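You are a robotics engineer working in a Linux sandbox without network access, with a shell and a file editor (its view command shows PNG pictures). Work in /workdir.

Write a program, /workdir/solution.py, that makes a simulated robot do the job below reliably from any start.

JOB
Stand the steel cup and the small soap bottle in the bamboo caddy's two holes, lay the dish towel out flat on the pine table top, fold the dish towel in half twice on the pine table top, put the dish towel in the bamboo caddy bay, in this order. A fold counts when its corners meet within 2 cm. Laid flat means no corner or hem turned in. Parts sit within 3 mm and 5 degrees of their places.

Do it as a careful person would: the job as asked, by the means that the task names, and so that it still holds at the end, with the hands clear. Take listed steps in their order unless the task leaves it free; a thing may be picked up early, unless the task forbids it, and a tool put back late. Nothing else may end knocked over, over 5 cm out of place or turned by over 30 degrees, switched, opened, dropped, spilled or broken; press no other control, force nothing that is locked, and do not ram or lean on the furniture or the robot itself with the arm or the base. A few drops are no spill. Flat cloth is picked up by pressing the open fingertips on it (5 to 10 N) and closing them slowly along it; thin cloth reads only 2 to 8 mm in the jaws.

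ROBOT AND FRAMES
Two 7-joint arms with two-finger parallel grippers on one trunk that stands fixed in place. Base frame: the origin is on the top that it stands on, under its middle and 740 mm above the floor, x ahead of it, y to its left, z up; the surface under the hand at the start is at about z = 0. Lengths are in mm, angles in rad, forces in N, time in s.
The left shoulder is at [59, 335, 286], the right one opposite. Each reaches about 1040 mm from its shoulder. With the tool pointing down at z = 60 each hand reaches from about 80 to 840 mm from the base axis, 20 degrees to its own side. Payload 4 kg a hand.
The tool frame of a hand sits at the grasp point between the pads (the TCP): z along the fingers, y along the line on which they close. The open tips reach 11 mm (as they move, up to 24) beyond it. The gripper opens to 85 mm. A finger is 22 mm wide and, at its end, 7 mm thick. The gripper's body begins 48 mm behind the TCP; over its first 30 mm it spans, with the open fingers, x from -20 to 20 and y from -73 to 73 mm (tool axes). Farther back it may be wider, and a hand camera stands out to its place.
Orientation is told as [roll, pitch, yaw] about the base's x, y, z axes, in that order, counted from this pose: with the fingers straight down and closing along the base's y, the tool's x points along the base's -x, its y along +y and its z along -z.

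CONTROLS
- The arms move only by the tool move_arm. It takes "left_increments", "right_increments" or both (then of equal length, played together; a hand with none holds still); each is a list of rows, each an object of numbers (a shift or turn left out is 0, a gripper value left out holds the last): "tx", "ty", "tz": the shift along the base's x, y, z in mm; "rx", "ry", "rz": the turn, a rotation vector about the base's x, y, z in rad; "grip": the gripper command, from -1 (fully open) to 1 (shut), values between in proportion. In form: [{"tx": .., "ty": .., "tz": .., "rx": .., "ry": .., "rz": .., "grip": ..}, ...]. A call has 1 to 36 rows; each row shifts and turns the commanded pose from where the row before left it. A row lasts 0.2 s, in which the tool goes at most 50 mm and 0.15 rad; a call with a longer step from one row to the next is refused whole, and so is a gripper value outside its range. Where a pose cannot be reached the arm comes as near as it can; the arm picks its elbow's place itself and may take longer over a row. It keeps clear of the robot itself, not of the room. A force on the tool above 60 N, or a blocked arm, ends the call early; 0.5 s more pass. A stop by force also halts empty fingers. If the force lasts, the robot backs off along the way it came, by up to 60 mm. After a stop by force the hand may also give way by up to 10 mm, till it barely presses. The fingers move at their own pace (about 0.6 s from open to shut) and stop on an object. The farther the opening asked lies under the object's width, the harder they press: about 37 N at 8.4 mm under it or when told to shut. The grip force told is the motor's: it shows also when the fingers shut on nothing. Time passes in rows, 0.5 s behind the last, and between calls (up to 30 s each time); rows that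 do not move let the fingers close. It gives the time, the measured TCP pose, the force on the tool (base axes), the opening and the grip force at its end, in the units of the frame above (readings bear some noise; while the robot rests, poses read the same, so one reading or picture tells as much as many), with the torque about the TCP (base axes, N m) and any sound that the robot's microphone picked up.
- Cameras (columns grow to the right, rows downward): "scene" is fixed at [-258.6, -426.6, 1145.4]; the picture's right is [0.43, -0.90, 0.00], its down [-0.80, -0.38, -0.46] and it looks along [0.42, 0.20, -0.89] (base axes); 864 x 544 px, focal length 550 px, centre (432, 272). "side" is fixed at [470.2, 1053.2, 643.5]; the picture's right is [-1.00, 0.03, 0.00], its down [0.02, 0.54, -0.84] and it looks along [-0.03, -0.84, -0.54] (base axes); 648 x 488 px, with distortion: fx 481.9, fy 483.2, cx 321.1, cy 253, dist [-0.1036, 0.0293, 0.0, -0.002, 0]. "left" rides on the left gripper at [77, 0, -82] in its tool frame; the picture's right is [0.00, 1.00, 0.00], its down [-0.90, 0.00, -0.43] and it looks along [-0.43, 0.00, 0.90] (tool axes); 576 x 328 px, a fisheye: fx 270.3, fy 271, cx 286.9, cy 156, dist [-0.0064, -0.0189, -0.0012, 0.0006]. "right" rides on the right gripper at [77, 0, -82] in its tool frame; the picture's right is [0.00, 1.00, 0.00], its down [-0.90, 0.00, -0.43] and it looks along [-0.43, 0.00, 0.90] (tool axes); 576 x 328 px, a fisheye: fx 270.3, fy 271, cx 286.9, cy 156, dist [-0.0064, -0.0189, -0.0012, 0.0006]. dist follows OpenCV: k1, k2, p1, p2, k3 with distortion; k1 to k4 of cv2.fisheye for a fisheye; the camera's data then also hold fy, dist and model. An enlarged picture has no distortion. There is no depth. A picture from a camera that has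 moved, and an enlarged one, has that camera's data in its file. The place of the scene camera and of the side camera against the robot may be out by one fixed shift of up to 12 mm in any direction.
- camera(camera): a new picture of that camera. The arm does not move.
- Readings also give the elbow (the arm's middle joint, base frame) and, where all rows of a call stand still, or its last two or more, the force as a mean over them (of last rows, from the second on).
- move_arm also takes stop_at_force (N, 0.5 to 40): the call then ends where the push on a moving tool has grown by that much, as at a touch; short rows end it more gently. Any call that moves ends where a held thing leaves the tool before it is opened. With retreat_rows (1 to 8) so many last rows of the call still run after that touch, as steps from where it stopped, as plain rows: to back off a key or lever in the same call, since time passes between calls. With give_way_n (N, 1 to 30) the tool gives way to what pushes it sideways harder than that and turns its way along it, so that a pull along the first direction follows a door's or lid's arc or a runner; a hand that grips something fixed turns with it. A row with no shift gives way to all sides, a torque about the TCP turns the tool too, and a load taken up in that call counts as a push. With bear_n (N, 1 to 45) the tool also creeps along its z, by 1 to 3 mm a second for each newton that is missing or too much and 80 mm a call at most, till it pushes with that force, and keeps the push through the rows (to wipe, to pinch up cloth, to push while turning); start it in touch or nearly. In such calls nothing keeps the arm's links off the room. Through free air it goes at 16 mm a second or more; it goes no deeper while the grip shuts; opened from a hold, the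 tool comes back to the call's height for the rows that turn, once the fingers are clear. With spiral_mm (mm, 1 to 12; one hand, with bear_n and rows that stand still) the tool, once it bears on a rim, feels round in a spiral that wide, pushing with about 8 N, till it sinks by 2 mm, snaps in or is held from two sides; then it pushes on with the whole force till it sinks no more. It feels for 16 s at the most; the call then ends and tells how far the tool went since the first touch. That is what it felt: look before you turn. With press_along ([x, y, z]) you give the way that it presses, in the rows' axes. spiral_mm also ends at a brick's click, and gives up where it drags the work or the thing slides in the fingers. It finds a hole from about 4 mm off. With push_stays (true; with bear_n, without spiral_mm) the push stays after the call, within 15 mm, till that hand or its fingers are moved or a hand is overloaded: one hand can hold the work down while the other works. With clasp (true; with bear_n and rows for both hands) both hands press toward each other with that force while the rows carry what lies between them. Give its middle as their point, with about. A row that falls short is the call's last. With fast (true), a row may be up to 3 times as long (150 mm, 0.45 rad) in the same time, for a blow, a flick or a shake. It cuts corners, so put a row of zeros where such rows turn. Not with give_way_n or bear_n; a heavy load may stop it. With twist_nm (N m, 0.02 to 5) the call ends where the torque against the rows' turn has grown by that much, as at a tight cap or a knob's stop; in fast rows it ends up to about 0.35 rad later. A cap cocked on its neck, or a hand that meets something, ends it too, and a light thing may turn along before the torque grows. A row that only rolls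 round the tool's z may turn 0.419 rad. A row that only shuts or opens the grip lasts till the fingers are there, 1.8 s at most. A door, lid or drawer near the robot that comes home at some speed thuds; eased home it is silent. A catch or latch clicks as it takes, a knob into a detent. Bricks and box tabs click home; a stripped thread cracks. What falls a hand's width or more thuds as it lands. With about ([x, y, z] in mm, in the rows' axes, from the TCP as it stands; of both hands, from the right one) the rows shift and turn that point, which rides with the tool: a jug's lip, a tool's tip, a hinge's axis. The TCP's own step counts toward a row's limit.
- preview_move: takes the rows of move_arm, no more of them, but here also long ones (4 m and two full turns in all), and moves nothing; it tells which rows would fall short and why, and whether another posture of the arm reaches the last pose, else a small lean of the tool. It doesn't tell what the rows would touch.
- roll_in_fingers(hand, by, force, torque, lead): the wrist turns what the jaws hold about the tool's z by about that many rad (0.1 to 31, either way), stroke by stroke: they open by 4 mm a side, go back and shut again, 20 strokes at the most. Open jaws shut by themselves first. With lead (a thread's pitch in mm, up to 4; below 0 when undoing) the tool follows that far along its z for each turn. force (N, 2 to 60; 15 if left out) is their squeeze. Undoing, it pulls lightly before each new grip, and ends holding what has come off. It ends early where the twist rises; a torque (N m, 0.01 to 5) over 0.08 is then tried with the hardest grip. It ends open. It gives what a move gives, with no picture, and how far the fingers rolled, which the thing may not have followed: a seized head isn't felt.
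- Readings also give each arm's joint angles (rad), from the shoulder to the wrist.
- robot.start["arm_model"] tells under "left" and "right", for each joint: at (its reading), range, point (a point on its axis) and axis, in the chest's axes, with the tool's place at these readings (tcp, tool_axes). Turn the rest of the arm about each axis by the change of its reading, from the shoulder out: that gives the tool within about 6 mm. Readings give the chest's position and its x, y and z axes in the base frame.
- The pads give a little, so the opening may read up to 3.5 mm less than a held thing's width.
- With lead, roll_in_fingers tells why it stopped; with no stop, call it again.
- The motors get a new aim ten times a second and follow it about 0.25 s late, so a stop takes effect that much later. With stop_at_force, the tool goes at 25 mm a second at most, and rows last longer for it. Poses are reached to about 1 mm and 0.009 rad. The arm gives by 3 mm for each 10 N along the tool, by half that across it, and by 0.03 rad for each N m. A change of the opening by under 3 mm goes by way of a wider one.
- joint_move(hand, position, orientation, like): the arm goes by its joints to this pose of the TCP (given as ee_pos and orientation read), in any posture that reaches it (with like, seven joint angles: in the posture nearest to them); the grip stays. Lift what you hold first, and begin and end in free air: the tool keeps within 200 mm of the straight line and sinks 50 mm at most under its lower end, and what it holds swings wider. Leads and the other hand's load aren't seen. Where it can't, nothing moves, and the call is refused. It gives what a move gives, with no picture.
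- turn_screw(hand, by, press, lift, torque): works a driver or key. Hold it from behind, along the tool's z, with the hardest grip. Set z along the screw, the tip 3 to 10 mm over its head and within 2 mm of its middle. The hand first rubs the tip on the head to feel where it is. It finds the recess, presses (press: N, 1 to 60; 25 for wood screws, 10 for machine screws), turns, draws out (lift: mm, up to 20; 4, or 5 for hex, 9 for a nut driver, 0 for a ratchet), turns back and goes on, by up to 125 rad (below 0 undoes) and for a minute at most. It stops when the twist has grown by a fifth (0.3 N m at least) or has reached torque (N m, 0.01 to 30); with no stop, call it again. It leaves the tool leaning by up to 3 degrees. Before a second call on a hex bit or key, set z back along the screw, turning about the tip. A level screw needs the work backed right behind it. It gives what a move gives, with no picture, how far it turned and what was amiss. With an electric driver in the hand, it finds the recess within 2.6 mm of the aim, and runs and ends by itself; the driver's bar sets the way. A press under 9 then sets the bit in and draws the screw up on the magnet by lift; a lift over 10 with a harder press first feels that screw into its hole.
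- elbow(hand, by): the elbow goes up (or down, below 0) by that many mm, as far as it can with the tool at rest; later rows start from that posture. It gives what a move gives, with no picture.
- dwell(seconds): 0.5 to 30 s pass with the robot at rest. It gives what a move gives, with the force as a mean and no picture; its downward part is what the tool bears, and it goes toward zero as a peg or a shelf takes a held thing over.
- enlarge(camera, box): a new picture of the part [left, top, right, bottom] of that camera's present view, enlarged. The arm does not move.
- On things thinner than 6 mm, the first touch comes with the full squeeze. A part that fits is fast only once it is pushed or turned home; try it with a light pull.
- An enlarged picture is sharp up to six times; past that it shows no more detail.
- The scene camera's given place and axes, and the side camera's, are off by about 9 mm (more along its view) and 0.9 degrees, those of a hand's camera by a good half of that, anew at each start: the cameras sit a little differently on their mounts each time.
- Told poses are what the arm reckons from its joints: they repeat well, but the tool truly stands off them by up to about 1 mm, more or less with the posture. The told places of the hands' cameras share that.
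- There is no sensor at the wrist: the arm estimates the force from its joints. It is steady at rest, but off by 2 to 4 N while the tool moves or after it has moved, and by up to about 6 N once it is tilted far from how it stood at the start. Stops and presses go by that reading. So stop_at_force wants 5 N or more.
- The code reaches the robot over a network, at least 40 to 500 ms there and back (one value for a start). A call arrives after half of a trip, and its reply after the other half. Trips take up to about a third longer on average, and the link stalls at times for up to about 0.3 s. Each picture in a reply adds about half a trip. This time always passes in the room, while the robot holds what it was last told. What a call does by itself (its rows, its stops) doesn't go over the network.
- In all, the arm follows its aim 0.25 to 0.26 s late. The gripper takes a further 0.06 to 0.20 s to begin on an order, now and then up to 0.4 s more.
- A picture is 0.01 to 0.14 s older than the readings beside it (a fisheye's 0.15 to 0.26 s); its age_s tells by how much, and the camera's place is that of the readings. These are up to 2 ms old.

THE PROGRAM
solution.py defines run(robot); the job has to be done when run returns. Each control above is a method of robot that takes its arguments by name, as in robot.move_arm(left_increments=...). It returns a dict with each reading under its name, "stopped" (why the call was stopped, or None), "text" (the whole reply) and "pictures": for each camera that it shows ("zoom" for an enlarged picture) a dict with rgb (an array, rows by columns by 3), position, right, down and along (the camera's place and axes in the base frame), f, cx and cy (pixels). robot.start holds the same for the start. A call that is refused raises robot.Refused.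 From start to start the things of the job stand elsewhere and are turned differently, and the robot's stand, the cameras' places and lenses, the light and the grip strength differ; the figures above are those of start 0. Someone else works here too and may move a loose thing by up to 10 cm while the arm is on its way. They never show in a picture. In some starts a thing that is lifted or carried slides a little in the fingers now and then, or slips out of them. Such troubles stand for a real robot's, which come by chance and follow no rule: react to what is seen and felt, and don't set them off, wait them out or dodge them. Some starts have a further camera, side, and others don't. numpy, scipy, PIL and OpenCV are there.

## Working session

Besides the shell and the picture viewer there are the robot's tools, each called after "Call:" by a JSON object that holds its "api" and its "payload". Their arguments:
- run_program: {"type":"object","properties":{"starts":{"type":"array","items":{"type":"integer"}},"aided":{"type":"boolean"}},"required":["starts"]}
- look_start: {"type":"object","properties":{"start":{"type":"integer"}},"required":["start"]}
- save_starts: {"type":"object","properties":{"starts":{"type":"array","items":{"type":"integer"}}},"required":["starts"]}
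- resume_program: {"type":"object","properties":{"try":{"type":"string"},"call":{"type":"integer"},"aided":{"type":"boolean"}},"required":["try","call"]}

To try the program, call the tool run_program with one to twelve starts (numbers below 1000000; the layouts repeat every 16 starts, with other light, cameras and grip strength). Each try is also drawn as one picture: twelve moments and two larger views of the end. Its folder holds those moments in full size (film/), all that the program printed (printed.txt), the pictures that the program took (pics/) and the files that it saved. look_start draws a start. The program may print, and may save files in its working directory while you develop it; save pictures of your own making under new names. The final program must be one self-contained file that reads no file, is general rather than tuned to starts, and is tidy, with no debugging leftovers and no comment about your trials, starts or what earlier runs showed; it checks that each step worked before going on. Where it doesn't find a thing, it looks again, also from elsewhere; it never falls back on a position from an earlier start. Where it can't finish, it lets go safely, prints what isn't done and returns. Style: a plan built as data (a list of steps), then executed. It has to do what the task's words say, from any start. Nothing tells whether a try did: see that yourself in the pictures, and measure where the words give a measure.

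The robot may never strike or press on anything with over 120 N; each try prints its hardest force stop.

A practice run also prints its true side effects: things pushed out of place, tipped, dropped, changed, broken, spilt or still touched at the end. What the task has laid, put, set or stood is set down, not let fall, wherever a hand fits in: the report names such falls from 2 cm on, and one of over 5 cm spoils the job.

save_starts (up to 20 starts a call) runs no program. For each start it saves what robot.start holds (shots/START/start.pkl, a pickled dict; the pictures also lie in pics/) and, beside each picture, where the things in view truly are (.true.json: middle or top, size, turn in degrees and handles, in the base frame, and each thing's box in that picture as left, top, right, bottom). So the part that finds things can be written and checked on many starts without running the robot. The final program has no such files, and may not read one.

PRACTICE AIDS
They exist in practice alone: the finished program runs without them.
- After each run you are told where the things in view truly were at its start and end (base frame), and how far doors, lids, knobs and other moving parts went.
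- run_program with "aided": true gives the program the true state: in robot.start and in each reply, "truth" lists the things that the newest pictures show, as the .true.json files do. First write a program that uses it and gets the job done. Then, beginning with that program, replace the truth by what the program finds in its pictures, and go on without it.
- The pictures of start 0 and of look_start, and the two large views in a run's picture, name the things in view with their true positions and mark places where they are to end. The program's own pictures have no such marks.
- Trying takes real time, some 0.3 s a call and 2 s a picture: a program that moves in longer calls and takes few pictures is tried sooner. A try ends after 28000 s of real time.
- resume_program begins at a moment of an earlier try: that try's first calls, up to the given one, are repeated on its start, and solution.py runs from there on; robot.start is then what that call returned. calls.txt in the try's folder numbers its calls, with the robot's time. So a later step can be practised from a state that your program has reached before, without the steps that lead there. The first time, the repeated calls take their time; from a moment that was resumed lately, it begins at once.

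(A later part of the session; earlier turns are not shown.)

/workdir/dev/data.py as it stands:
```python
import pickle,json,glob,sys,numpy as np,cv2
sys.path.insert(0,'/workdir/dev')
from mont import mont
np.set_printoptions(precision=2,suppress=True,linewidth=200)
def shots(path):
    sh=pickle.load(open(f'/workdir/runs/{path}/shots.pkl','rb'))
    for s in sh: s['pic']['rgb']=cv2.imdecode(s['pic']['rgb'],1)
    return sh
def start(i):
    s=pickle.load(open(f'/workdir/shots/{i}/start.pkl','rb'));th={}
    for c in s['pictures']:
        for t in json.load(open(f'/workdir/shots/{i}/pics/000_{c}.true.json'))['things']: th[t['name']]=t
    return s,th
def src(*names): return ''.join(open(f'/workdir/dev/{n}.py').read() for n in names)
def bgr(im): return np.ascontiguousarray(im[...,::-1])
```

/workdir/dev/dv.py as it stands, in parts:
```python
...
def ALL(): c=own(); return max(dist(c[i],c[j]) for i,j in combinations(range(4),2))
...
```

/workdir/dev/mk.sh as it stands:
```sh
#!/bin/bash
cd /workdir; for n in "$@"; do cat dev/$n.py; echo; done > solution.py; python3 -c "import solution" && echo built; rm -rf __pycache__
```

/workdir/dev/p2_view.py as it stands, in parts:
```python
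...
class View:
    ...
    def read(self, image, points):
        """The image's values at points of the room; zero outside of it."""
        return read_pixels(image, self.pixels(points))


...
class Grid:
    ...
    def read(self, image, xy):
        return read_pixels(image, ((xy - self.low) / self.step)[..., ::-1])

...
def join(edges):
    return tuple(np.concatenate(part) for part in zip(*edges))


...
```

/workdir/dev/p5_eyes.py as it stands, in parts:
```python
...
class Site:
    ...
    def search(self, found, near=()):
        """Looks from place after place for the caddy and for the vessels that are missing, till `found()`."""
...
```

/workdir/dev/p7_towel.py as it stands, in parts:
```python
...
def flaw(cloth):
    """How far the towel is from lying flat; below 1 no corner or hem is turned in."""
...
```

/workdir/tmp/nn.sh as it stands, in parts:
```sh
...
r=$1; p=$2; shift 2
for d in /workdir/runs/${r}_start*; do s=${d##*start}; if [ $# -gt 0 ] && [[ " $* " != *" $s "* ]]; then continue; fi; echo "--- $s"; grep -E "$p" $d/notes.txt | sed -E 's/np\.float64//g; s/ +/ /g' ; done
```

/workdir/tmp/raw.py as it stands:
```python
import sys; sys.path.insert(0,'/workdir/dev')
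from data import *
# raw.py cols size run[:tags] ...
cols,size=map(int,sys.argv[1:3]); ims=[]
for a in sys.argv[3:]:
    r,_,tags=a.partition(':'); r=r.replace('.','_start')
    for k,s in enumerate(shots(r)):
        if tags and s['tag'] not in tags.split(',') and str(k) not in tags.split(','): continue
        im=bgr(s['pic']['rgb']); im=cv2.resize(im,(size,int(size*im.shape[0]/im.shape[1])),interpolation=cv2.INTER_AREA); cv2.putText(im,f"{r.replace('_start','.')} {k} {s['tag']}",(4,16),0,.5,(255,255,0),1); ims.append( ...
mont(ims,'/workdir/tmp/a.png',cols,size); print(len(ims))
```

```bash
cd /workdir; cat > tmp/fs.py <<'E'
import sys,re,glob,numpy as np
# fs.py run [starts]: compact fold log, corners relative to the bottom ones
for d in sorted(glob.glob(f'/workdir/runs/{sys.argv[1]}_start*')):
    s=d.split('start')[1]
    if len(sys.argv)>2 and s not in sys.argv[2:]: continue
    L=open(d+'/notes.txt').read().replace('np.float64','').splitlines(); print('---',s); stage=0; sp=[]; flat=None
    for l in L:
        m=re.match(r'(== )?(\w+) #(\d+) @(\d+) (\d+) ((?:-?\d+ -?\d+ -?\d+\|?){4}) o ([\d.]+) top (\d+) P (\d+) (\d+) ALL (\d+) ?(.*)',l)
        if not m:
            if l[0]=='{': print(re.sub(r'Bite\(depth=(\d+).*?\)',r'B\1',l).replace("'",''))
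            elif l.startswith(('TROUB','END')): (sp.append if not stage else print)(l[:70])
            elif l.startswith('pull'): sp.append('pull')
            elif l.startswith('lay'): sp.append('L'+str(l.count("'")//2))
            elif l.startswith(('scooped','X')): print('  ',l)
            continue
        tag=m[2]; c=np.array([p.split() for p in m[6].split('|')],int)
        if tag=='spread':
            if stage: stage=0; sp=[]
            f=re.search(r'flaw([\d.]+)',l); sp.append(f"#{m[3]}:{m[7]}"+(f" f{f[1]} z{c[:,2].tolist()}".replace(', ',',') if f else '')); flat=c; continue
        if tag=='mid' and not stage:
            stage=1; print(' '.join(sp)); sp=[]; o=np.argsort(flat[:,0]); nr,fr=o[:2],o[2:]; nl,nr_=nr[np.argsort(-flat[nr,1])]; fl,fr_=fr[np.argsort(-flat[fr,1])]; prev=flat
        if not stage or (tag=='mid' and stage==1): continue
        F=lambda a,b:f"({c[a,0]-c[b,0]:3d},{c[a,1]-c[b,1]:3d},z{c[a,2]:2d})"
        if stage==1: print(f"  {tag:7s}#{m[3]} L c{nl} mv({c[nl,0]-prev[nl,0]:3d},{c[nl,1]-prev[nl,1]:3d},z{c[nl,2]:2d}) top{F(fl,nl)} | R mv({c[nr_,0]-prev[nr_,0]:3d},{c[nr_,1]-prev[nr_,1]:3d},z{c[nr_,2]:2d}) top{F(fr_,nr_)} P {m[9]} {m[10]}",m[12][6:])
        else: print(f"  {tag:7s}#{m[3]} L1 mv({c[nl,0]-prev[nl,0]:3d},{c[nl,1]-prev[nl,1]:4d},z{c[nl,2]:2d}) L2{F(fl,nl)} L3{F(fr_,nl)} L4{F(nr_,nl)} top {m[8]} ALL {m[11]}",m[12][6:] if m[1] else '')
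        prev=c
        if tag=='fold1': stage=2
    if sp: print(' '.join(sp))
E
python3 tmp/fs.py 039 | grep -v -E '^  (mid|under|in ) '
```

```text
--- 160
{short1: 2, inset2: 76, lean2: (0.0, -0.3), bite2: B47, scoop: 23, z0: 2.5, c0: True, z1: 9, z2: 16}
#3:0.24 pull #5:0.76 L0 #10:0.94 f2.1 z[1,1,5,2] L2 #15:1.0 f0.5 z[1,18,2,5]
  land1  #20 L c1 mv( 33,-30,z17) top( 30,  5,z23) | R mv( 24,-25,z 1) top( 69, 19,z25) P 31 75 
  opened #21 L c1 mv( -2,  0,z15) top( 13,  5,z13) | R mv( -1, -1,z 2) top( 58, 36,z51) P 14 84 
  swept  #22 L c1 mv(  1,  1,z14) top( 14,  4,z13) | R mv(-12,  0,z 1) top( -8, 23,z 1) P 15 24 
  fold1  #23 L c1 mv(  0,-11,z14) top( 14,  4,z13) | R mv( -6,-11,z 1) top( -3, 20,z12) P 15 23 box[427. 151.]
  land2  #26 L1 mv( -2,   4,z13) L2( 14,  4,z13) L3( 14,-88,z35) L4( 38,-88,z27) top 51 ALL 97 
  opened #27 L1 mv(  1,   0,z14) L2( 13,  4,z13) L3(  1,-94,z29) L4( 14,-99,z22) top 55 ALL 103 
  swept  #28 L1 mv( -7,  10,z11) L2( 16,  6,z 8) L3( 23, 34,z28) L4( 26,  9,z43) top 56 ALL 44 
  fold2  #29 L1 mv(-46, -12,z 7) L2( 15, 11,z 2) L3(  6, 40,z 4) L4(  0, 25,z32) top 65 ALL 41 box[221. 155.]
   scooped 2.1
  rim    #33 L1 mv(115,-314,z 6) L2( 18,  2,z 2) L3( 20, 34,z 8) L4(  2, 17,z29) top 81 ALL 39 
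  stow   #35 L1 mv(  4, -11,z33) L2( 12,  0,z37) L3( 23, 36,z48) L4(-17, -2,z59) top 59 ALL 56 box[244. 167.]
--- 161
{short1: 2, inset2: 76, lean2: (0.0, -0.3), bite2: B47, scoop: 18, z0: 6, c0: True, z1: 9, z2: 11}
#3:0.24 pull #5:0.5 TROUBLE the towel is not in the fingers #8:0.53 L0 #11:0.67 L2 #16:1.0 f1.9 z[1,10,7,1] L2 #21:1.0 f0.5 z[7,1,1,18]
  land1  #26 L c0 mv( 26,  6,z 7) top( 57,-20,z11) | R mv( 19,  2,z18) top( 49,  5,z10) P 61 50 
  opened #27 L c0 mv( -1, -1,z 8) top( 53, -1,z 7) | R mv(  1,  0,z18) top( 44, -1,z19) P 53 44 
  swept  #28 L c0 mv(-11, -2,z 2) top( 36,-18,z24) | R mv(-23,  0,z15) top( 13,  5,z22) P 46 16 
  fold1  #29 L c0 mv( -2,-18,z 3) top(  3, -8,z19) | R mv( -3,-24,z10) top(  1,  0,z11) P 18 1 box[419. 148.]
  land2  #32 L1 mv(  0,   1,z 3) L2(  1, -8,z17) L3(  7,-53,z38) L4( 23,-58,z42) top 42 ALL 74 
  opened #33 L1 mv(  0,   0,z 1) L2( -3, -8,z 9) L3(  7, -5,z16) L4( 10,-14,z12) top 27 ALL 20 
  swept  #34 L1 mv( -1,   0,z 1) L2( -3, -7,z 4) L3(  7, -2,z 5) L4(  5, -7,z 6) top 27 ALL 11 
  fold2  #35 L1 mv(  0,  -1,z 1) L2( -3, -6,z 3) L3(  1, -1,z 6) L4(-12,-11,z 1) top 25 ALL 17 box[214. 158.]
--- 162
{short1: 2, inset2: 76, lean2: (0.0, -0.3), bite2: B52, scoop: 23, z0: 6, c0: True, z1: 9, z2: 11}
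#3:0.2 pull #5:0.63 L0 #9:0.91 f5.1 z[1,1,5,2] L2 #14:1.0 f0.8 z[5,16,4,23]
  land1  #19 L c1 mv( 23,  1,z16) top( 37,-22,z42) | R mv( 19, 17,z 3) top( 29,  2,z13) P 50 31 
  opened #20 L c1 mv(  0,  0,z16) top( 15,-10,z35) | R mv(  4,-11,z 4) top( 46,  4,z26) P 26 51 
  swept  #21 L c1 mv( -3,  0,z11) top(  1, -7,z 7) | R mv(-12, -2,z 1) top( 10,  3,z 3) P 8 11 
  fold1  #22 L c1 mv( -3,-14,z 9) top(  1, -7,z 6) | R mv( -3,-18,z 1) top(  8, -1,z 3) P 8 8 box[424. 148.]
  land2  #25 L1 mv(  0,   1,z 9) L2(  2, -6,z 7) L3(  7,-69,z43) L4(-10,-62,z20) top 51 ALL 77 
  opened #26 L1 mv(  0,   0,z 9) L2(  2, -6,z 7) L3( 12, -1,z29) L4( -8,-27,z21) top 47 ALL 34 
  swept  #27 L1 mv( -1,   0,z 7) L2(  2, -6,z 5) L3( 12, 14,z12) L4( -8, -6,z 6) top 29 ALL 29 
  fold2  #28 L1 mv( -1,   1,z 6) L2(  3, -7,z 4) L3( 12, 12,z13) L4( -8, -7,z 4) top 30 ALL 29 box[222. 153.]
   scooped 2.2
  rim    #32 L1 mv( 35,-406,z 6) L2(  3, -7,z 5) L3( 10,  9,z14) L4(-15,-18,z 1) top 76 ALL 39 
  stow   #34 L1 mv(  5,  -9,z28) L2(  3, -1,z30) L3(  6, -5,z42) L4(-27, -9,z 9) top 42 ALL 47 box[204. 178.]
--- 163
{short1: 2, inset2: 76, lean2: (-0.3, 0.0), bite2: B52, scoop: 23, z0: 6, c0: True, z1: 6, z2: 16}
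#3:0.23 pull #6:0.87 f5.1 z[1,1,1,4] L0 #11:0.97 f3.4 z[1,1,9,10] L2 #16:1.0 f0.7 z[2,13,2,10]
  land1  #21 L c1 mv( 30,-11,z14) top( 35,-11,z22) | R mv( -6, -5,z 2) top( 83, 14,z24) P 38 87 
  opened #22 L c1 mv( -1,  1,z13) top( 37,-13,z12) | R mv( -1,  0,z 2) top(102,  6,z18) P 39 103 
  swept  #23 L c1 mv( -4,  1,z 4) top(-16,-16,z22) | R mv(-18,  8,z 3) top( 58,  3,z20) P 29 61 
  fold1  #24 L c1 mv(  0,  0,z 5) top(  9,-15,z20) | R mv( -1, -5,z 2) top( 77,-10,z 4) P 23 78 box[430. 140.]
  land2  #27 L1 mv(  1,   1,z 4) L2(  9,-15,z19) L3( 47,-66,z28) L4(-28,-61,z21) top 42 ALL 85 
  opened #28 L1 mv(  0,   0,z 3) L2( 11,-14,z15) L3( 57,-39,z23) L4(-26,-48,z30) top 34 ALL 84 
  swept  #29 L1 mv(  0,   0,z 3) L2( 15,-14,z 3) L3( 55,-25,z11) L4(-23,-25,z 6) top 33 ALL 78 
  fold2  #30 L1 mv(  0,   0,z 3) L2( 15,-14,z 3) L3( 55,-25,z11) L4(-23,-25,z 6) top 33 ALL 78 box[217. 140.]
   scooped 4.0
  rim    #34 L1 mv( 10,-344,z 3) L2( 20,-10,z 7) L3( 58,-35,z 8) L4(-21,-76,z 2) top 75 ALL 89 
  stow   #36 L1 mv(  4,  -8,z46) L2( 20,  1,z38) L3( 59, -4,z18) L4(-23,-30,z 8) top 52 ALL 87 box[211. 155.]
--- 164
{short1: 2, inset2: 76, lean2: (-0.3, 0.0), bite2: B52, scoop: 18, z0: 6, c0: True, z1: 13, z2: 11}
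#3:0.24 pull #5:0.75 L0 #9:0.94 f2.3 z[3,1,2,2] L2 #15:0.96 f1.4 z[1,12,1,10] L2 #21:1.0 f2.7 z[1,1,1,1] L2 END 
--- 166
{short1: 2, inset2: 76, lean2: (0.0, -0.3), bite2: B47, scoop: 18, z0: 2.5, c0: True, z1: 13, z2: 11}
#3:0.23 pull #5:0.54 L0 #8:0.76 L2 #14:0.96 f1.0 z[2,17,1,1]
  land1  #19 L c1 mv( 24,  4,z17) top( 40,-10,z26) | R mv(  2,-21,z 1) top( 66,  0,z12) P 42 67 
  opened #20 L c1 mv(  0,  0,z17) top( 10, -5,z 5) | R mv(  0,  1,z 1) top( 32,  2,z28) P 16 42 
  swept  #21 L c1 mv( -1,  0,z17) top( 11, -1,z 6) | R mv( -1, -1,z 1) top( 18,  0,z11) P 16 21 
  fold1  #22 L c1 mv( -3,  1,z13) top( 14, -2,z 6) | R mv(  0,  0,z 1) top( 17,  0,z 9) P 16 19 box[433. 153.]
  land2  #25 L1 mv(  0,   0,z13) L2( 15,  1,z 6) L3( 16,-68,z27) L4( -1,-69,z18) top 52 ALL 73 
  opened #26 L1 mv(  0,   0,z13) L2( 16,  1,z10) L3( 14,-10,z20) L4( -4,-23,z21) top 38 ALL 33 
  swept  #27 L1 mv( -1,   1,z10) L2( 17,  1,z 6) L3( 13, -2,z 6) L4( -3, -8,z 9) top 38 ALL 22 
  fold2  #28 L1 mv(  1,  -1,z13) L2( 16,  2,z 8) L3( 12, -1,z 8) L4( -9,-10,z11) top 36 ALL 28 box[211. 154.]
   scooped 1.9
  rim    #32 L1 mv( 85,-315,z13) L2( 16,  0,z 9) L3( 11, -6,z 7) L4( -9,-16,z10) top 73 ALL 30 
  stow   #34 L1 mv(  5, -10,z43) L2( 18, -1,z44) L3( 13,  0,z39) L4(-10,  5,z30) top 44 ALL 32 box[215. 170.]
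--- 167
{short1: 2, inset2: 76, lean2: (0.0, -0.3), bite2: B47, scoop: 23, z0: 6, c0: True, z1: 6, z2: 16}
#3:0.22 pull #6:0.61 TROUBLE the towel is not in the fingers #9:0.62 L0 #14:0.93 f3.4 z[1,1,3,1] L2 #19:0.95 f2.5 z[1,17,1,15] L2 END 
--- 168
{short1: 2, inset2: 76, lean2: (0.0, -0.3), bite2: B52, scoop: 18, z0: 2.5, c0: True, z1: 6, z2: 11}
#3:0.26 pull #5:0.73 L0 #9:0.94 f2.5 z[2,1,6,1] L2 #14:1.0 f0.5 z[6,7,2,13]
  land1  #19 L c1 mv( 20,  0,z 7) top( 27, -8,z20) | R mv(  7,  2,z 2) top( 47, -5,z27) P 31 53 
  opened #20 L c1 mv(  0,  0,z 7) top( 24, -5,z 3) | R mv(  0,  0,z 2) top( 32, -2,z 3) P 25 32 
  swept  #21 L c1 mv(  0,  0,z 7) top( 24, -5,z 3) | R mv(  0,  0,z 2) top( 32, -2,z 3) P 25 32 
  fold1  #22 L c1 mv(  0,  0,z 7) top( 23, -5,z 3) | R mv(  0,  0,z 2) top( 32, -2,z 3) P 24 32 box[436. 167.]
  land2  #25 L1 mv(  0,   0,z 7) L2( 24, -5,z 3) L3( 19,-73,z29) L4(-12,-83,z25) top 48 ALL 89 
  opened #26 L1 mv(  0,   0,z 7) L2( 24, -5,z 3) L3( 16,-20,z21) L4(-18,-20,z12) top 35 ALL 45 
  swept  #27 L1 mv(  0,   0,z 5) L2( 24, -5,z 3) L3( 14,-10,z 9) L4(-20,-14,z 9) top 27 ALL 45 
  fold2  #28 L1 mv(  0,   0,z 5) L2( 24, -5,z 3) L3( 13,-10,z 8) L4(-21,-15,z 8) top 21 ALL 46 box[211. 177.]
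   scooped 1.9
  rim    #32 L1 mv( 51,-330,z 7) L2( 23, -6,z 3) L3( 14,-22,z 9) L4(-22,-30,z 7) top 69 ALL 51 
  stow   #34 L1 mv(  4, -10,z42) L2( 27,  0,z43) L3( 21, -1,z30) L4(-19,  2,z18) top 43 ALL 52 box[202. 199.]
--- 169
{short1: 2, inset2: 76, lean2: (0.0, -0.3), bite2: B47, scoop: 23, z0: 6, c0: True, z1: 6, z2: 11}
#3:0.22 pull #5:0.44 L0 #9:0.74 L2 #14:0.99 f0.3 z[3,6,11,10]
  land1  #19 L c1 mv( 23, -1,z 7) top( 42, -1,z11) | R mv( 14, -2,z 7) top( 59, -4,z12) P 42 59 
  opened #20 L c1 mv(  0, -1,z 7) top( 61, -6,z10) | R mv(  0,  0,z 8) top( 72, -9,z10) P 61 73 
  swept  #21 L c1 mv(-31, -1,z 6) top( 28,  0,z17) | R mv(  4, -2,z 9) top( 21,  0,z21) P 30 24 
  fold1  #22 L c1 mv(  0,  0,z 6) top( -1,  2,z 8) | R mv(  0, -1,z 4) top(  9,  0,z 7) P 3 9 box[429. 150.]
  land2  #25 L1 mv(  1,   1,z 2) L2( -2,  2,z 4) L3( 11,-66,z23) L4(  2,-70,z12) top 43 ALL 73 
  opened #26 L1 mv(  0,   0,z 1) L2( -2,  2,z 3) L3( 11, -8,z26) L4( -1,-13,z29) top 32 ALL 31 
  swept  #27 L1 mv(  0,   0,z 1) L2( -2,  2,z 3) L3(  9,  4,z 5) L4( -2, -2,z 8) top 27 ALL 13 
  fold2  #28 L1 mv( -1,   0,z 1) L2( -1,  2,z 3) L3( 10,  3,z 6) L4( -1, -2,z 7) top 28 ALL 12 box[211. 153.]
   scooped 5.2
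  rim    #32 L1 mv( -4,-481,z 1) L2( -1,  2,z 3) L3( 10,  1,z 6) L4( -1, -6,z 7) top 69 ALL 13 
  stow   #34 L1 mv(  5,  -9,z38) L2( -8, -1,z23) L3(  4, -2,z27) L4( -7,-64,z15) top 41 ALL 68 box[203. 167.]
--- 172
{short1: 2, inset2: 76, lean2: (0.0, -0.3), bite2: B52, scoop: 23, z0: 2.5, c0: True, z1: 9, z2: 11}
#3:0.21 pull #6:0.8 f10.5 z[1,1,6,1] L0 #10:0.94 f2.0 z[1,1,5,5] L2 #15:0.96 f2.4 z[10,10,3,1] L2 #21:0.99 f0.9 z[1,1,1,23]
  land1  #26 L c0 mv( 12,  1,z 1) top( 54,-17,z26) | R mv( 22, -1,z23) top( 48,  3,z10) P 62 50 
  opened #27 L c0 mv(  0,  1,z 1) top( 30,-23,z16) | R mv(  1,  0,z23) top( 52, -3,z10) P 41 54 
  swept  #28 L c0 mv( -1,  0,z 1) top(  6,-20,z 3) | R mv(-26,  3,z15) top( 19,  3,z20) P 21 20 
  fold1  #29 L c0 mv(  0, 17,z 1) top( 10,-10,z 3) | R mv( -2, 10,z13) top(  1, -2,z14) P 14 2 box[424. 145.]
  land2  #32 L1 mv(  0,   0,z 1) L2(  9,-10,z 3) L3( 36,-52,z39) L4( 11,-51,z45) top 45 ALL 74 
  opened #33 L1 mv(  0,   0,z 1) L2( 13, -8,z 3) L3( 14, -2,z20) L4( -5,-82,z30) top 36 ALL 87 
  swept  #34 L1 mv(  0,   0,z 1) L2( 13, -8,z 3) L3( -1,  3,z14) L4( -1,-10,z11) top 29 ALL 21 
  fold2  #35 L1 mv( -1,   0,z 1) L2( 13, -8,z 3) L3(-14, -3,z 8) L4( -8,-12,z 8) top 27 ALL 28 box[213. 156.]
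   scooped 3.3
  rim    #39 L1 mv( 38,-344,z 1) L2( 12, -8,z 3) L3( -8,-29,z10) L4( -6,-39,z 5) top 72 ALL 40 
  stow   #41 L1 mv(  4,  -8,z36) L2( 13, -2,z33) L3( -6, -6,z21) L4( -6,-12,z18) top 42 ALL 26 box[214. 168.]
--- 174
{short1: 2, inset2: 76, lean2: (0.0, -0.3), bite2: B47, scoop: 23, z0: 2.5, c0: True, z1: 13, z2: 16}
#3:0.2 pull #6:0.78 L0 #9:0.97 f2.6 z[2,1,6,1] L2 #14:0.95 f1.9 z[1,17,2,8] L2 #20:1.0 f2.0 z[3,1,3,1] L2 #25:1.0 f0.7 z[1,18,4,3]
  land1  #30 L c1 mv( 22,  0,z18) top( 25, 19,z10) | R mv( 19,  1,z 3) top( 58,  9,z12) P 32 59 
  opened #31 L c1 mv(  0,  0,z18) top( 40, 21,z 7) | R mv(  0, -2,z 3) top( 66,  7,z 8) P 46 67 
  swept  #32 L c1 mv(  1,  0,z18) top( 48, 16,z 8) | R mv(-46,  4,z 5) top( 61, -2,z13) P 52 62 
  fold1  #33 L c1 mv( -6,  5,z15) top( 58, 10,z 5) | R mv( -5,  2,z 3) top( 70, -8,z 5) P 60 70 box[425. 150.]
  land2  #36 L1 mv( -1,   1,z15) L2( 61, 10,z 6) L3( 50,-35,z23) L4( 21,-73,z12) top 71 ALL 92 
  opened #37 L1 mv(  0,   0,z15) L2( 61,  9,z 4) L3( 69,-35,z32) L4( 22,-74,z14) top 69 ALL 92 
  swept  #38 L1 mv(  0,   0,z15) L2( 61,  9,z 4) L3( 83,  8,z17) L4( 31,-53,z43) top 49 ALL 84 
  fold2  #39 L1 mv(  0,  -1,z15) L2( 61, 10,z 4) L3( 83,  9,z17) L4( 26,-22,z30) top 47 ALL 84 box[221. 150.]
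--- 175
{short1: 2, inset2: 76, lean2: (0.0, -0.3), bite2: B52, scoop: 23, z0: 2.5, c0: True, z1: 13, z2: 11}
#3:0.21 pull #5:0.67 L1 #11:0.52 L2 #16:0.92 f3.2 z[4,14,10,13] L2 #21:1.0 f0.6 z[5,1,3,1]
  land1  #26 L c0 mv( 19,  3,z 5) top( 45, -7,z11) | R mv( 22,  1,z 1) top( 49,  8,z10) P 46 50 
  opened #27 L c0 mv( -1, -1,z 4) top( 48, -4,z 4) | R mv(  0,  0,z 1) top( 54,  4,z18) P 48 57 
  swept  #28 L c0 mv(  0,  1,z 1) top( 18,-11,z20) | R mv(  0,  0,z 1) top(  1,  9,z15) P 28 17 
  fold1  #29 L c0 mv(  3,  0,z 1) top( 10, -8,z18) | R mv( -1, -1,z 1) top(  0,  8,z10) P 21 12 box[418. 150.]
  land2  #32 L1 mv(  0,   1,z 1) L2(  9, -8,z18) L3( 12,-74,z35) L4( 38,-81,z48) top 48 ALL 101 
  opened #33 L1 mv(  0,   1,z 1) L2(  7, -9,z16) L3(  6,-15,z19) L4(  7,-18,z20) top 28 ALL 27 
  swept  #34 L1 mv(  0,   0,z 1) L2(  2, -7,z 9) L3(  4,-11,z 9) L4(  0,-11,z16) top 25 ALL 19 
  fold2  #35 L1 mv(  0,   0,z 1) L2(  0, -6,z 4) L3(-15, -6,z 6) L4(-50,-32,z 8) top 32 ALL 60 box[216. 194.]
   scooped 4.1
  rim    #39 L1 mv( 65,-323,z 1) L2(  0, -6,z 7) L3(-15, -5,z 8) L4(-54,-38,z 8) top 80 ALL 66 
  stow   #41 L1 mv(  4, -10,z28) L2(  3, -1,z29) L3(-14, -4,z33) L4(-52,-14,z13) top 45 ALL 59 box[211. 198.]
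```

```bash
cd /workdir; for s in 160 168 163; do echo "--- $s"; grep -B9 -A0 '^land1' runs/039_start$s/notes.txt | sed 's/np.float64//g; s/array//g' | cut -c1-170 | tail -8; done; cd tmp; python3 raw.py 5 350 039.160:16,17,18,19,20 039.168:15,16,17,18,19 039.163:17,18,19,20,21 039.174:28,29,30,31,32
```

```text
--- 160
press [(3.0), (5.0)]
== spread #15 @86 197 616 238 1|326 237 18|313 -175 2|610 -176 5 o 1.0 top 18 P 290 297 ALL 512 A1.04 box[419. 300.] flaw0.5
take left [619. 198.] 1.6 0 [-5. -1.]
take right [ 616. -137.] -1.6 0 [-6.  2.]
gap [2.5, 2.5]
mid #18 @99 229 426 227 72|349 219 18|353 -194 1|432 -162 73 o 0.49 top 81 P 94 112 ALL 433 ('left', ([ 22., -18.]), ([15., -1.]))
mid #19 @100 229 426 227 72|349 219 18|353 -194 1|432 -162 73 o 0.49 top 81 P 94 112 ALL 433 ('right', ([ 32., -17.]), ([14.,  2.]))
land1 #20 @102 233 389 212 23|359 207 17|337 -200 1|406 -181 25 o 0.5 top 29 P 31 75 ALL 416 
--- 168
press [(4.0), (4.0)]
== spread #14 @85 206 623 238 6|328 249 7|309 -167 2|603 -174 13 o 1.0 top 13 P 295 294 ALL 512 A1.03 box[419. 301.] flaw0.5
take left [622. 198.] 1.5 0 [-2. -2.]
take right [ 610. -136.] -1.6 0 [-3.  3.]
gap [1.6, 1.9]
mid #17 @99 241 435 240 69|348 250 7|321 -165 2|418 -169 78 o 0.58 top 78 P 107 123 ALL 431 ('left', ([18.,  0.]), ([18., -3.]))
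mid #18 @100 241 435 240 69|348 250 7|321 -165 2|418 -169 78 o 0.58 top 78 P 107 123 ALL 431 ('right', ([14.,  0.]), ([17.,  2.]))
land1 #19 @102 245 375 241 20|348 249 7|316 -165 2|363 -170 27 o 0.54 top 27 P 31 53 ALL 420 
--- 163
press [(3.0), (4.0)]
== spread #16 @96 190 619 246 2|328 264 13|298 -151 2|588 -163 10 o 1.0 top 13 P 292 290 ALL 511 A1.03 box[420. 301.] flaw0.7
take left [616. 207.] 1.5 0 [3. 0.]
take right [ 599. -128.] -1.6 0 [-3.  5.]
gap [2.0, 2.4]
mid #19 @109 221 435 245 72|354 256 13|315 -158 2|420 -128 76 o 0.51 top 86 P 101 132 ALL 426 ('left', ([27., -8.]), ([23., -1.]))
mid #20 @110 221 435 245 71|354 256 13|315 -158 2|420 -128 76 o 0.51 top 86 P 100 132 ALL 426 ('right', ([16., -9.]), ([17.,  4.]))
land1 #21 @112 224 393 242 22|358 253 14|292 -156 2|375 -142 24 o 0.48 top 35 P 38 87 ALL 414 
20
```

View /workdir/tmp/a.png

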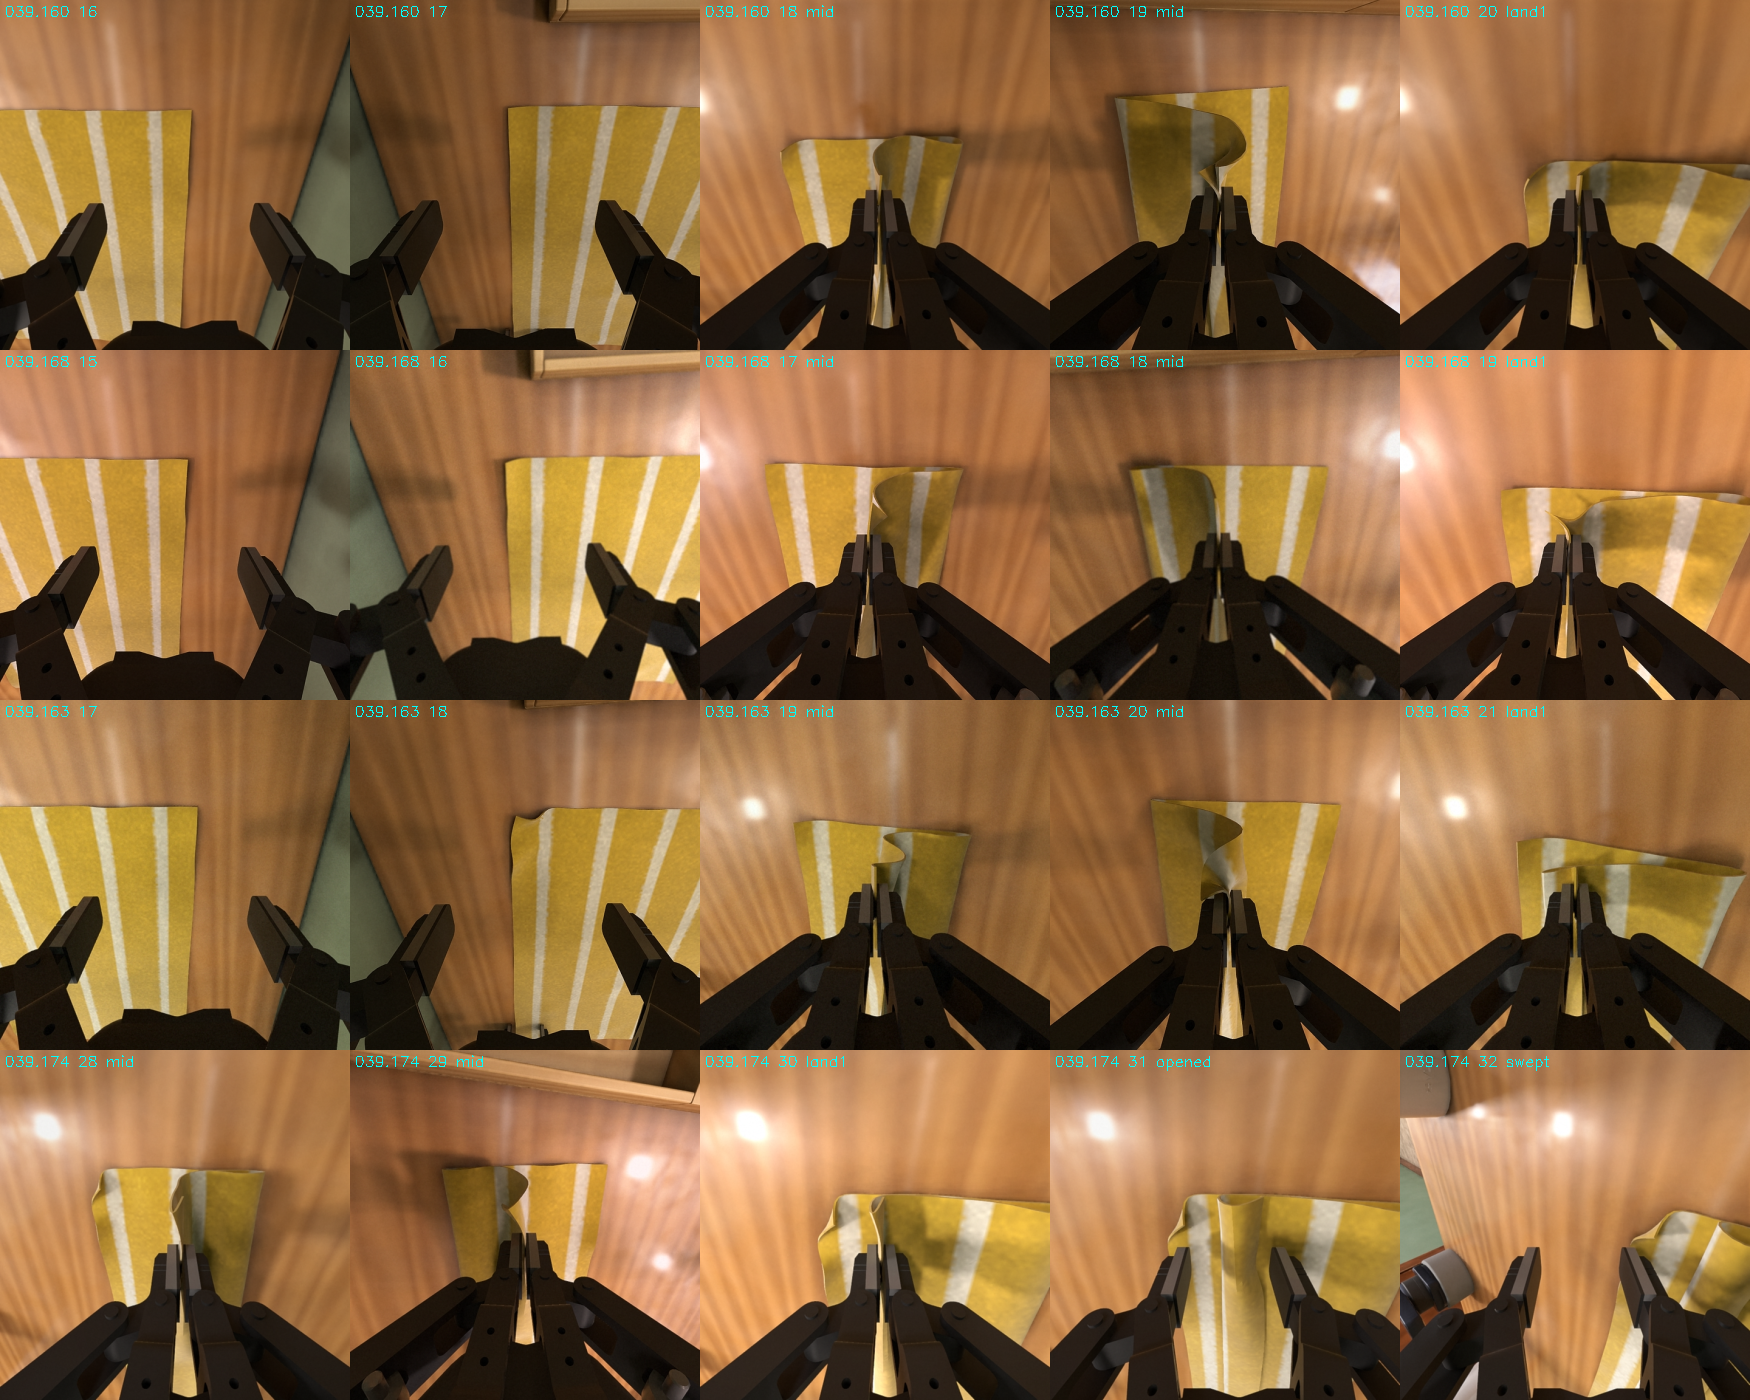

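```bash
cd /workdir && ls dev tmp | head -120 && wc -l dev/p*.py && cat dev/b.sh && cat dev/p0_head.py
```

```text
dev:
b.sh
base0.py
data.py
devlib.py
dv.py
e1.py
e10.py
e11.py
e12.py
e13.py
e14.py
e15.py
e16.py
e17.py
e18.py
e19.py
e2.py
e20.py
e21.py
e22.py
e23.py
e24.py
e25.py
e26.py
e27.py
e28.py
e29.py
e3.py
e30.py
e4.py
e5.py
e6.py
e7.py
e8.py
e9.py
elib.py
mk.sh
mock.py
mont.py
nip.py
nip2.py
p0_head.py
p1_motion.py
p1_v1.py
p2_view.py
p3_find.py
p4_cloth.py
p4_old.py
p5_eyes.py
p6_vessel.py
p7_old.py
p7_towel.py
p7_v2.py
p7_v3.py
p7_v4.py
p7_v5.py
p8_fold.py
p8_v1.py
xlib.py

tmp:
a.png
an11.py
b.png
b1.py
b2.py
b3.py
b4.py
c1.py
c2.py
cz.py
d1.pkl
dl.py
ds.py
ears.py
f1.py
f2.py
fl.py
fs.py
fv.py
fv2.py
ik.py
k1.py
kin.py
lay.py
lg.py
m1.py
m10.py
m11.py
m2.py
m3.py
m4.py
m5.py
m6.py
m7.py
m8.py
m9.py
mo.pkl
mv.py
n.sh
nn.sh
o1.txt
o2.txt
offs.pkl
ov.py
ps.pkl
ps.py
ps2.py
ps3.py
ps4.py
ps5.py
raw.py
rect.py
rl.py
sb.py
scenes0.png
scenes12.png
scenes16.png
scenes4.png
   102 dev/p0_head.py
   411 dev/p1_motion.py
   392 dev/p1_v1.py
   216 dev/p2_view.py
   161 dev/p3_find.py
   161 dev/p4_cloth.py
   157 dev/p4_old.py
   148 dev/p5_eyes.py
   157 dev/p6_vessel.py
   287 dev/p7_old.py
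   408 dev/p7_towel.py
   459 dev/p7_v2.py
   559 dev/p7_v3.py
   382 dev/p7_v4.py
   386 dev/p7_v5.py
   187 dev/p8_fold.py
   188 dev/p8_v1.py
  4761 total
#!/bin/bash
cd /workdir; dev/mk.sh p0_head p1_motion p2_view p3_find p4_cloth p5_eyes p6_vessel p7_towel p8_fold devlib dv "$@"
"""Stow the cup and the soap bottle in the caddy, then spread, fold and stow the dish towel.

Lengths are in mm and angles in rad, in the robot's base frame.
"""
from dataclasses import dataclass, field
from itertools import combinations, product

import cv2
import numpy as np
from scipy import ndimage
from scipy.optimize import least_squares, minimize
from scipy.spatial.transform import Rotation

HANDS = ("left", "right")
SIDES = {"left": 1.0, "right": -1.0}
UP, AHEAD = np.array([0.0, 0.0, 1.0]), np.array([1.0, 0.0])


class Trouble(Exception):
    """A step did not work out."""


# ---------------------------------------------------------------- geometry

def unit(v):
    v = np.asarray(v, float)
    return v / np.maximum(np.linalg.norm(v, axis=-1, keepdims=True), 1e-9)


def dist(a, b):
    return float(np.linalg.norm(np.subtract(a, b)))


def at(xy, z):
    return np.array([xy[0], xy[1], z], float)


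def bearing(v):
    return float(np.arctan2(v[1], v[0]))


def toward(angle):
    return np.array([np.cos(angle), np.sin(angle)])


def across(v):
    return np.array([-v[1], v[0]], float)


def wrap(angle):
    return (angle + np.pi) % (2 * np.pi) - np.pi


def turn(rotvec):
    return Rotation.from_rotvec(rotvec).as_matrix()


def turn_between(a, b):
    return Rotation.from_matrix(b @ np.swapaxes(a, -1, -2)).as_rotvec()


def grip_frame(heading, lean=0.0):
    """Fingers down, the camera's side at `heading`, the fingertips swung to that side by `lean`."""
    return turn(UP * heading) @ np.diag([1.0, -1.0, -1.0]) @ turn([0.0, lean, 0.0])


def tipped(frame, direction, angle):
    """The frame with its fingertips swung by `angle` toward a level direction."""
    return turn(at(across(unit(direction)), 0) * -angle) @ frame


@dataclass
class Pose:
    p: np.ndarray
    R: np.ndarray
    gap: float = None

    def shifted(self, by, gap=None):
        return Pose(self.p + np.asarray(by, float), self.R, gap)

    def at_height(self, z, gap=None):
        return Pose(at(self.p, z), self.R, gap)


def steps_between(a, b, stride, swing):
    spin = np.linalg.norm(turn_between(a.R, b.R))
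    return max(1, int(np.ceil(dist(a.p, b.p) / stride)), int(np.ceil(spin / swing)))


def blend(a, b, count):
    spin = turn_between(a.R, b.R)
    return [Pose(a.p + (b.p - a.p) * k / count, turn(spin * k / count) @ a.R, b.gap)
            for k in range(1, count + 1)]


def densify(path, stride=45.0, swing=0.2):
    dense = [path[0]]
    for a, b in zip(path, path[1:]):
        dense += blend(a, b, steps_between(a, b, stride, swing))
    return dense
```

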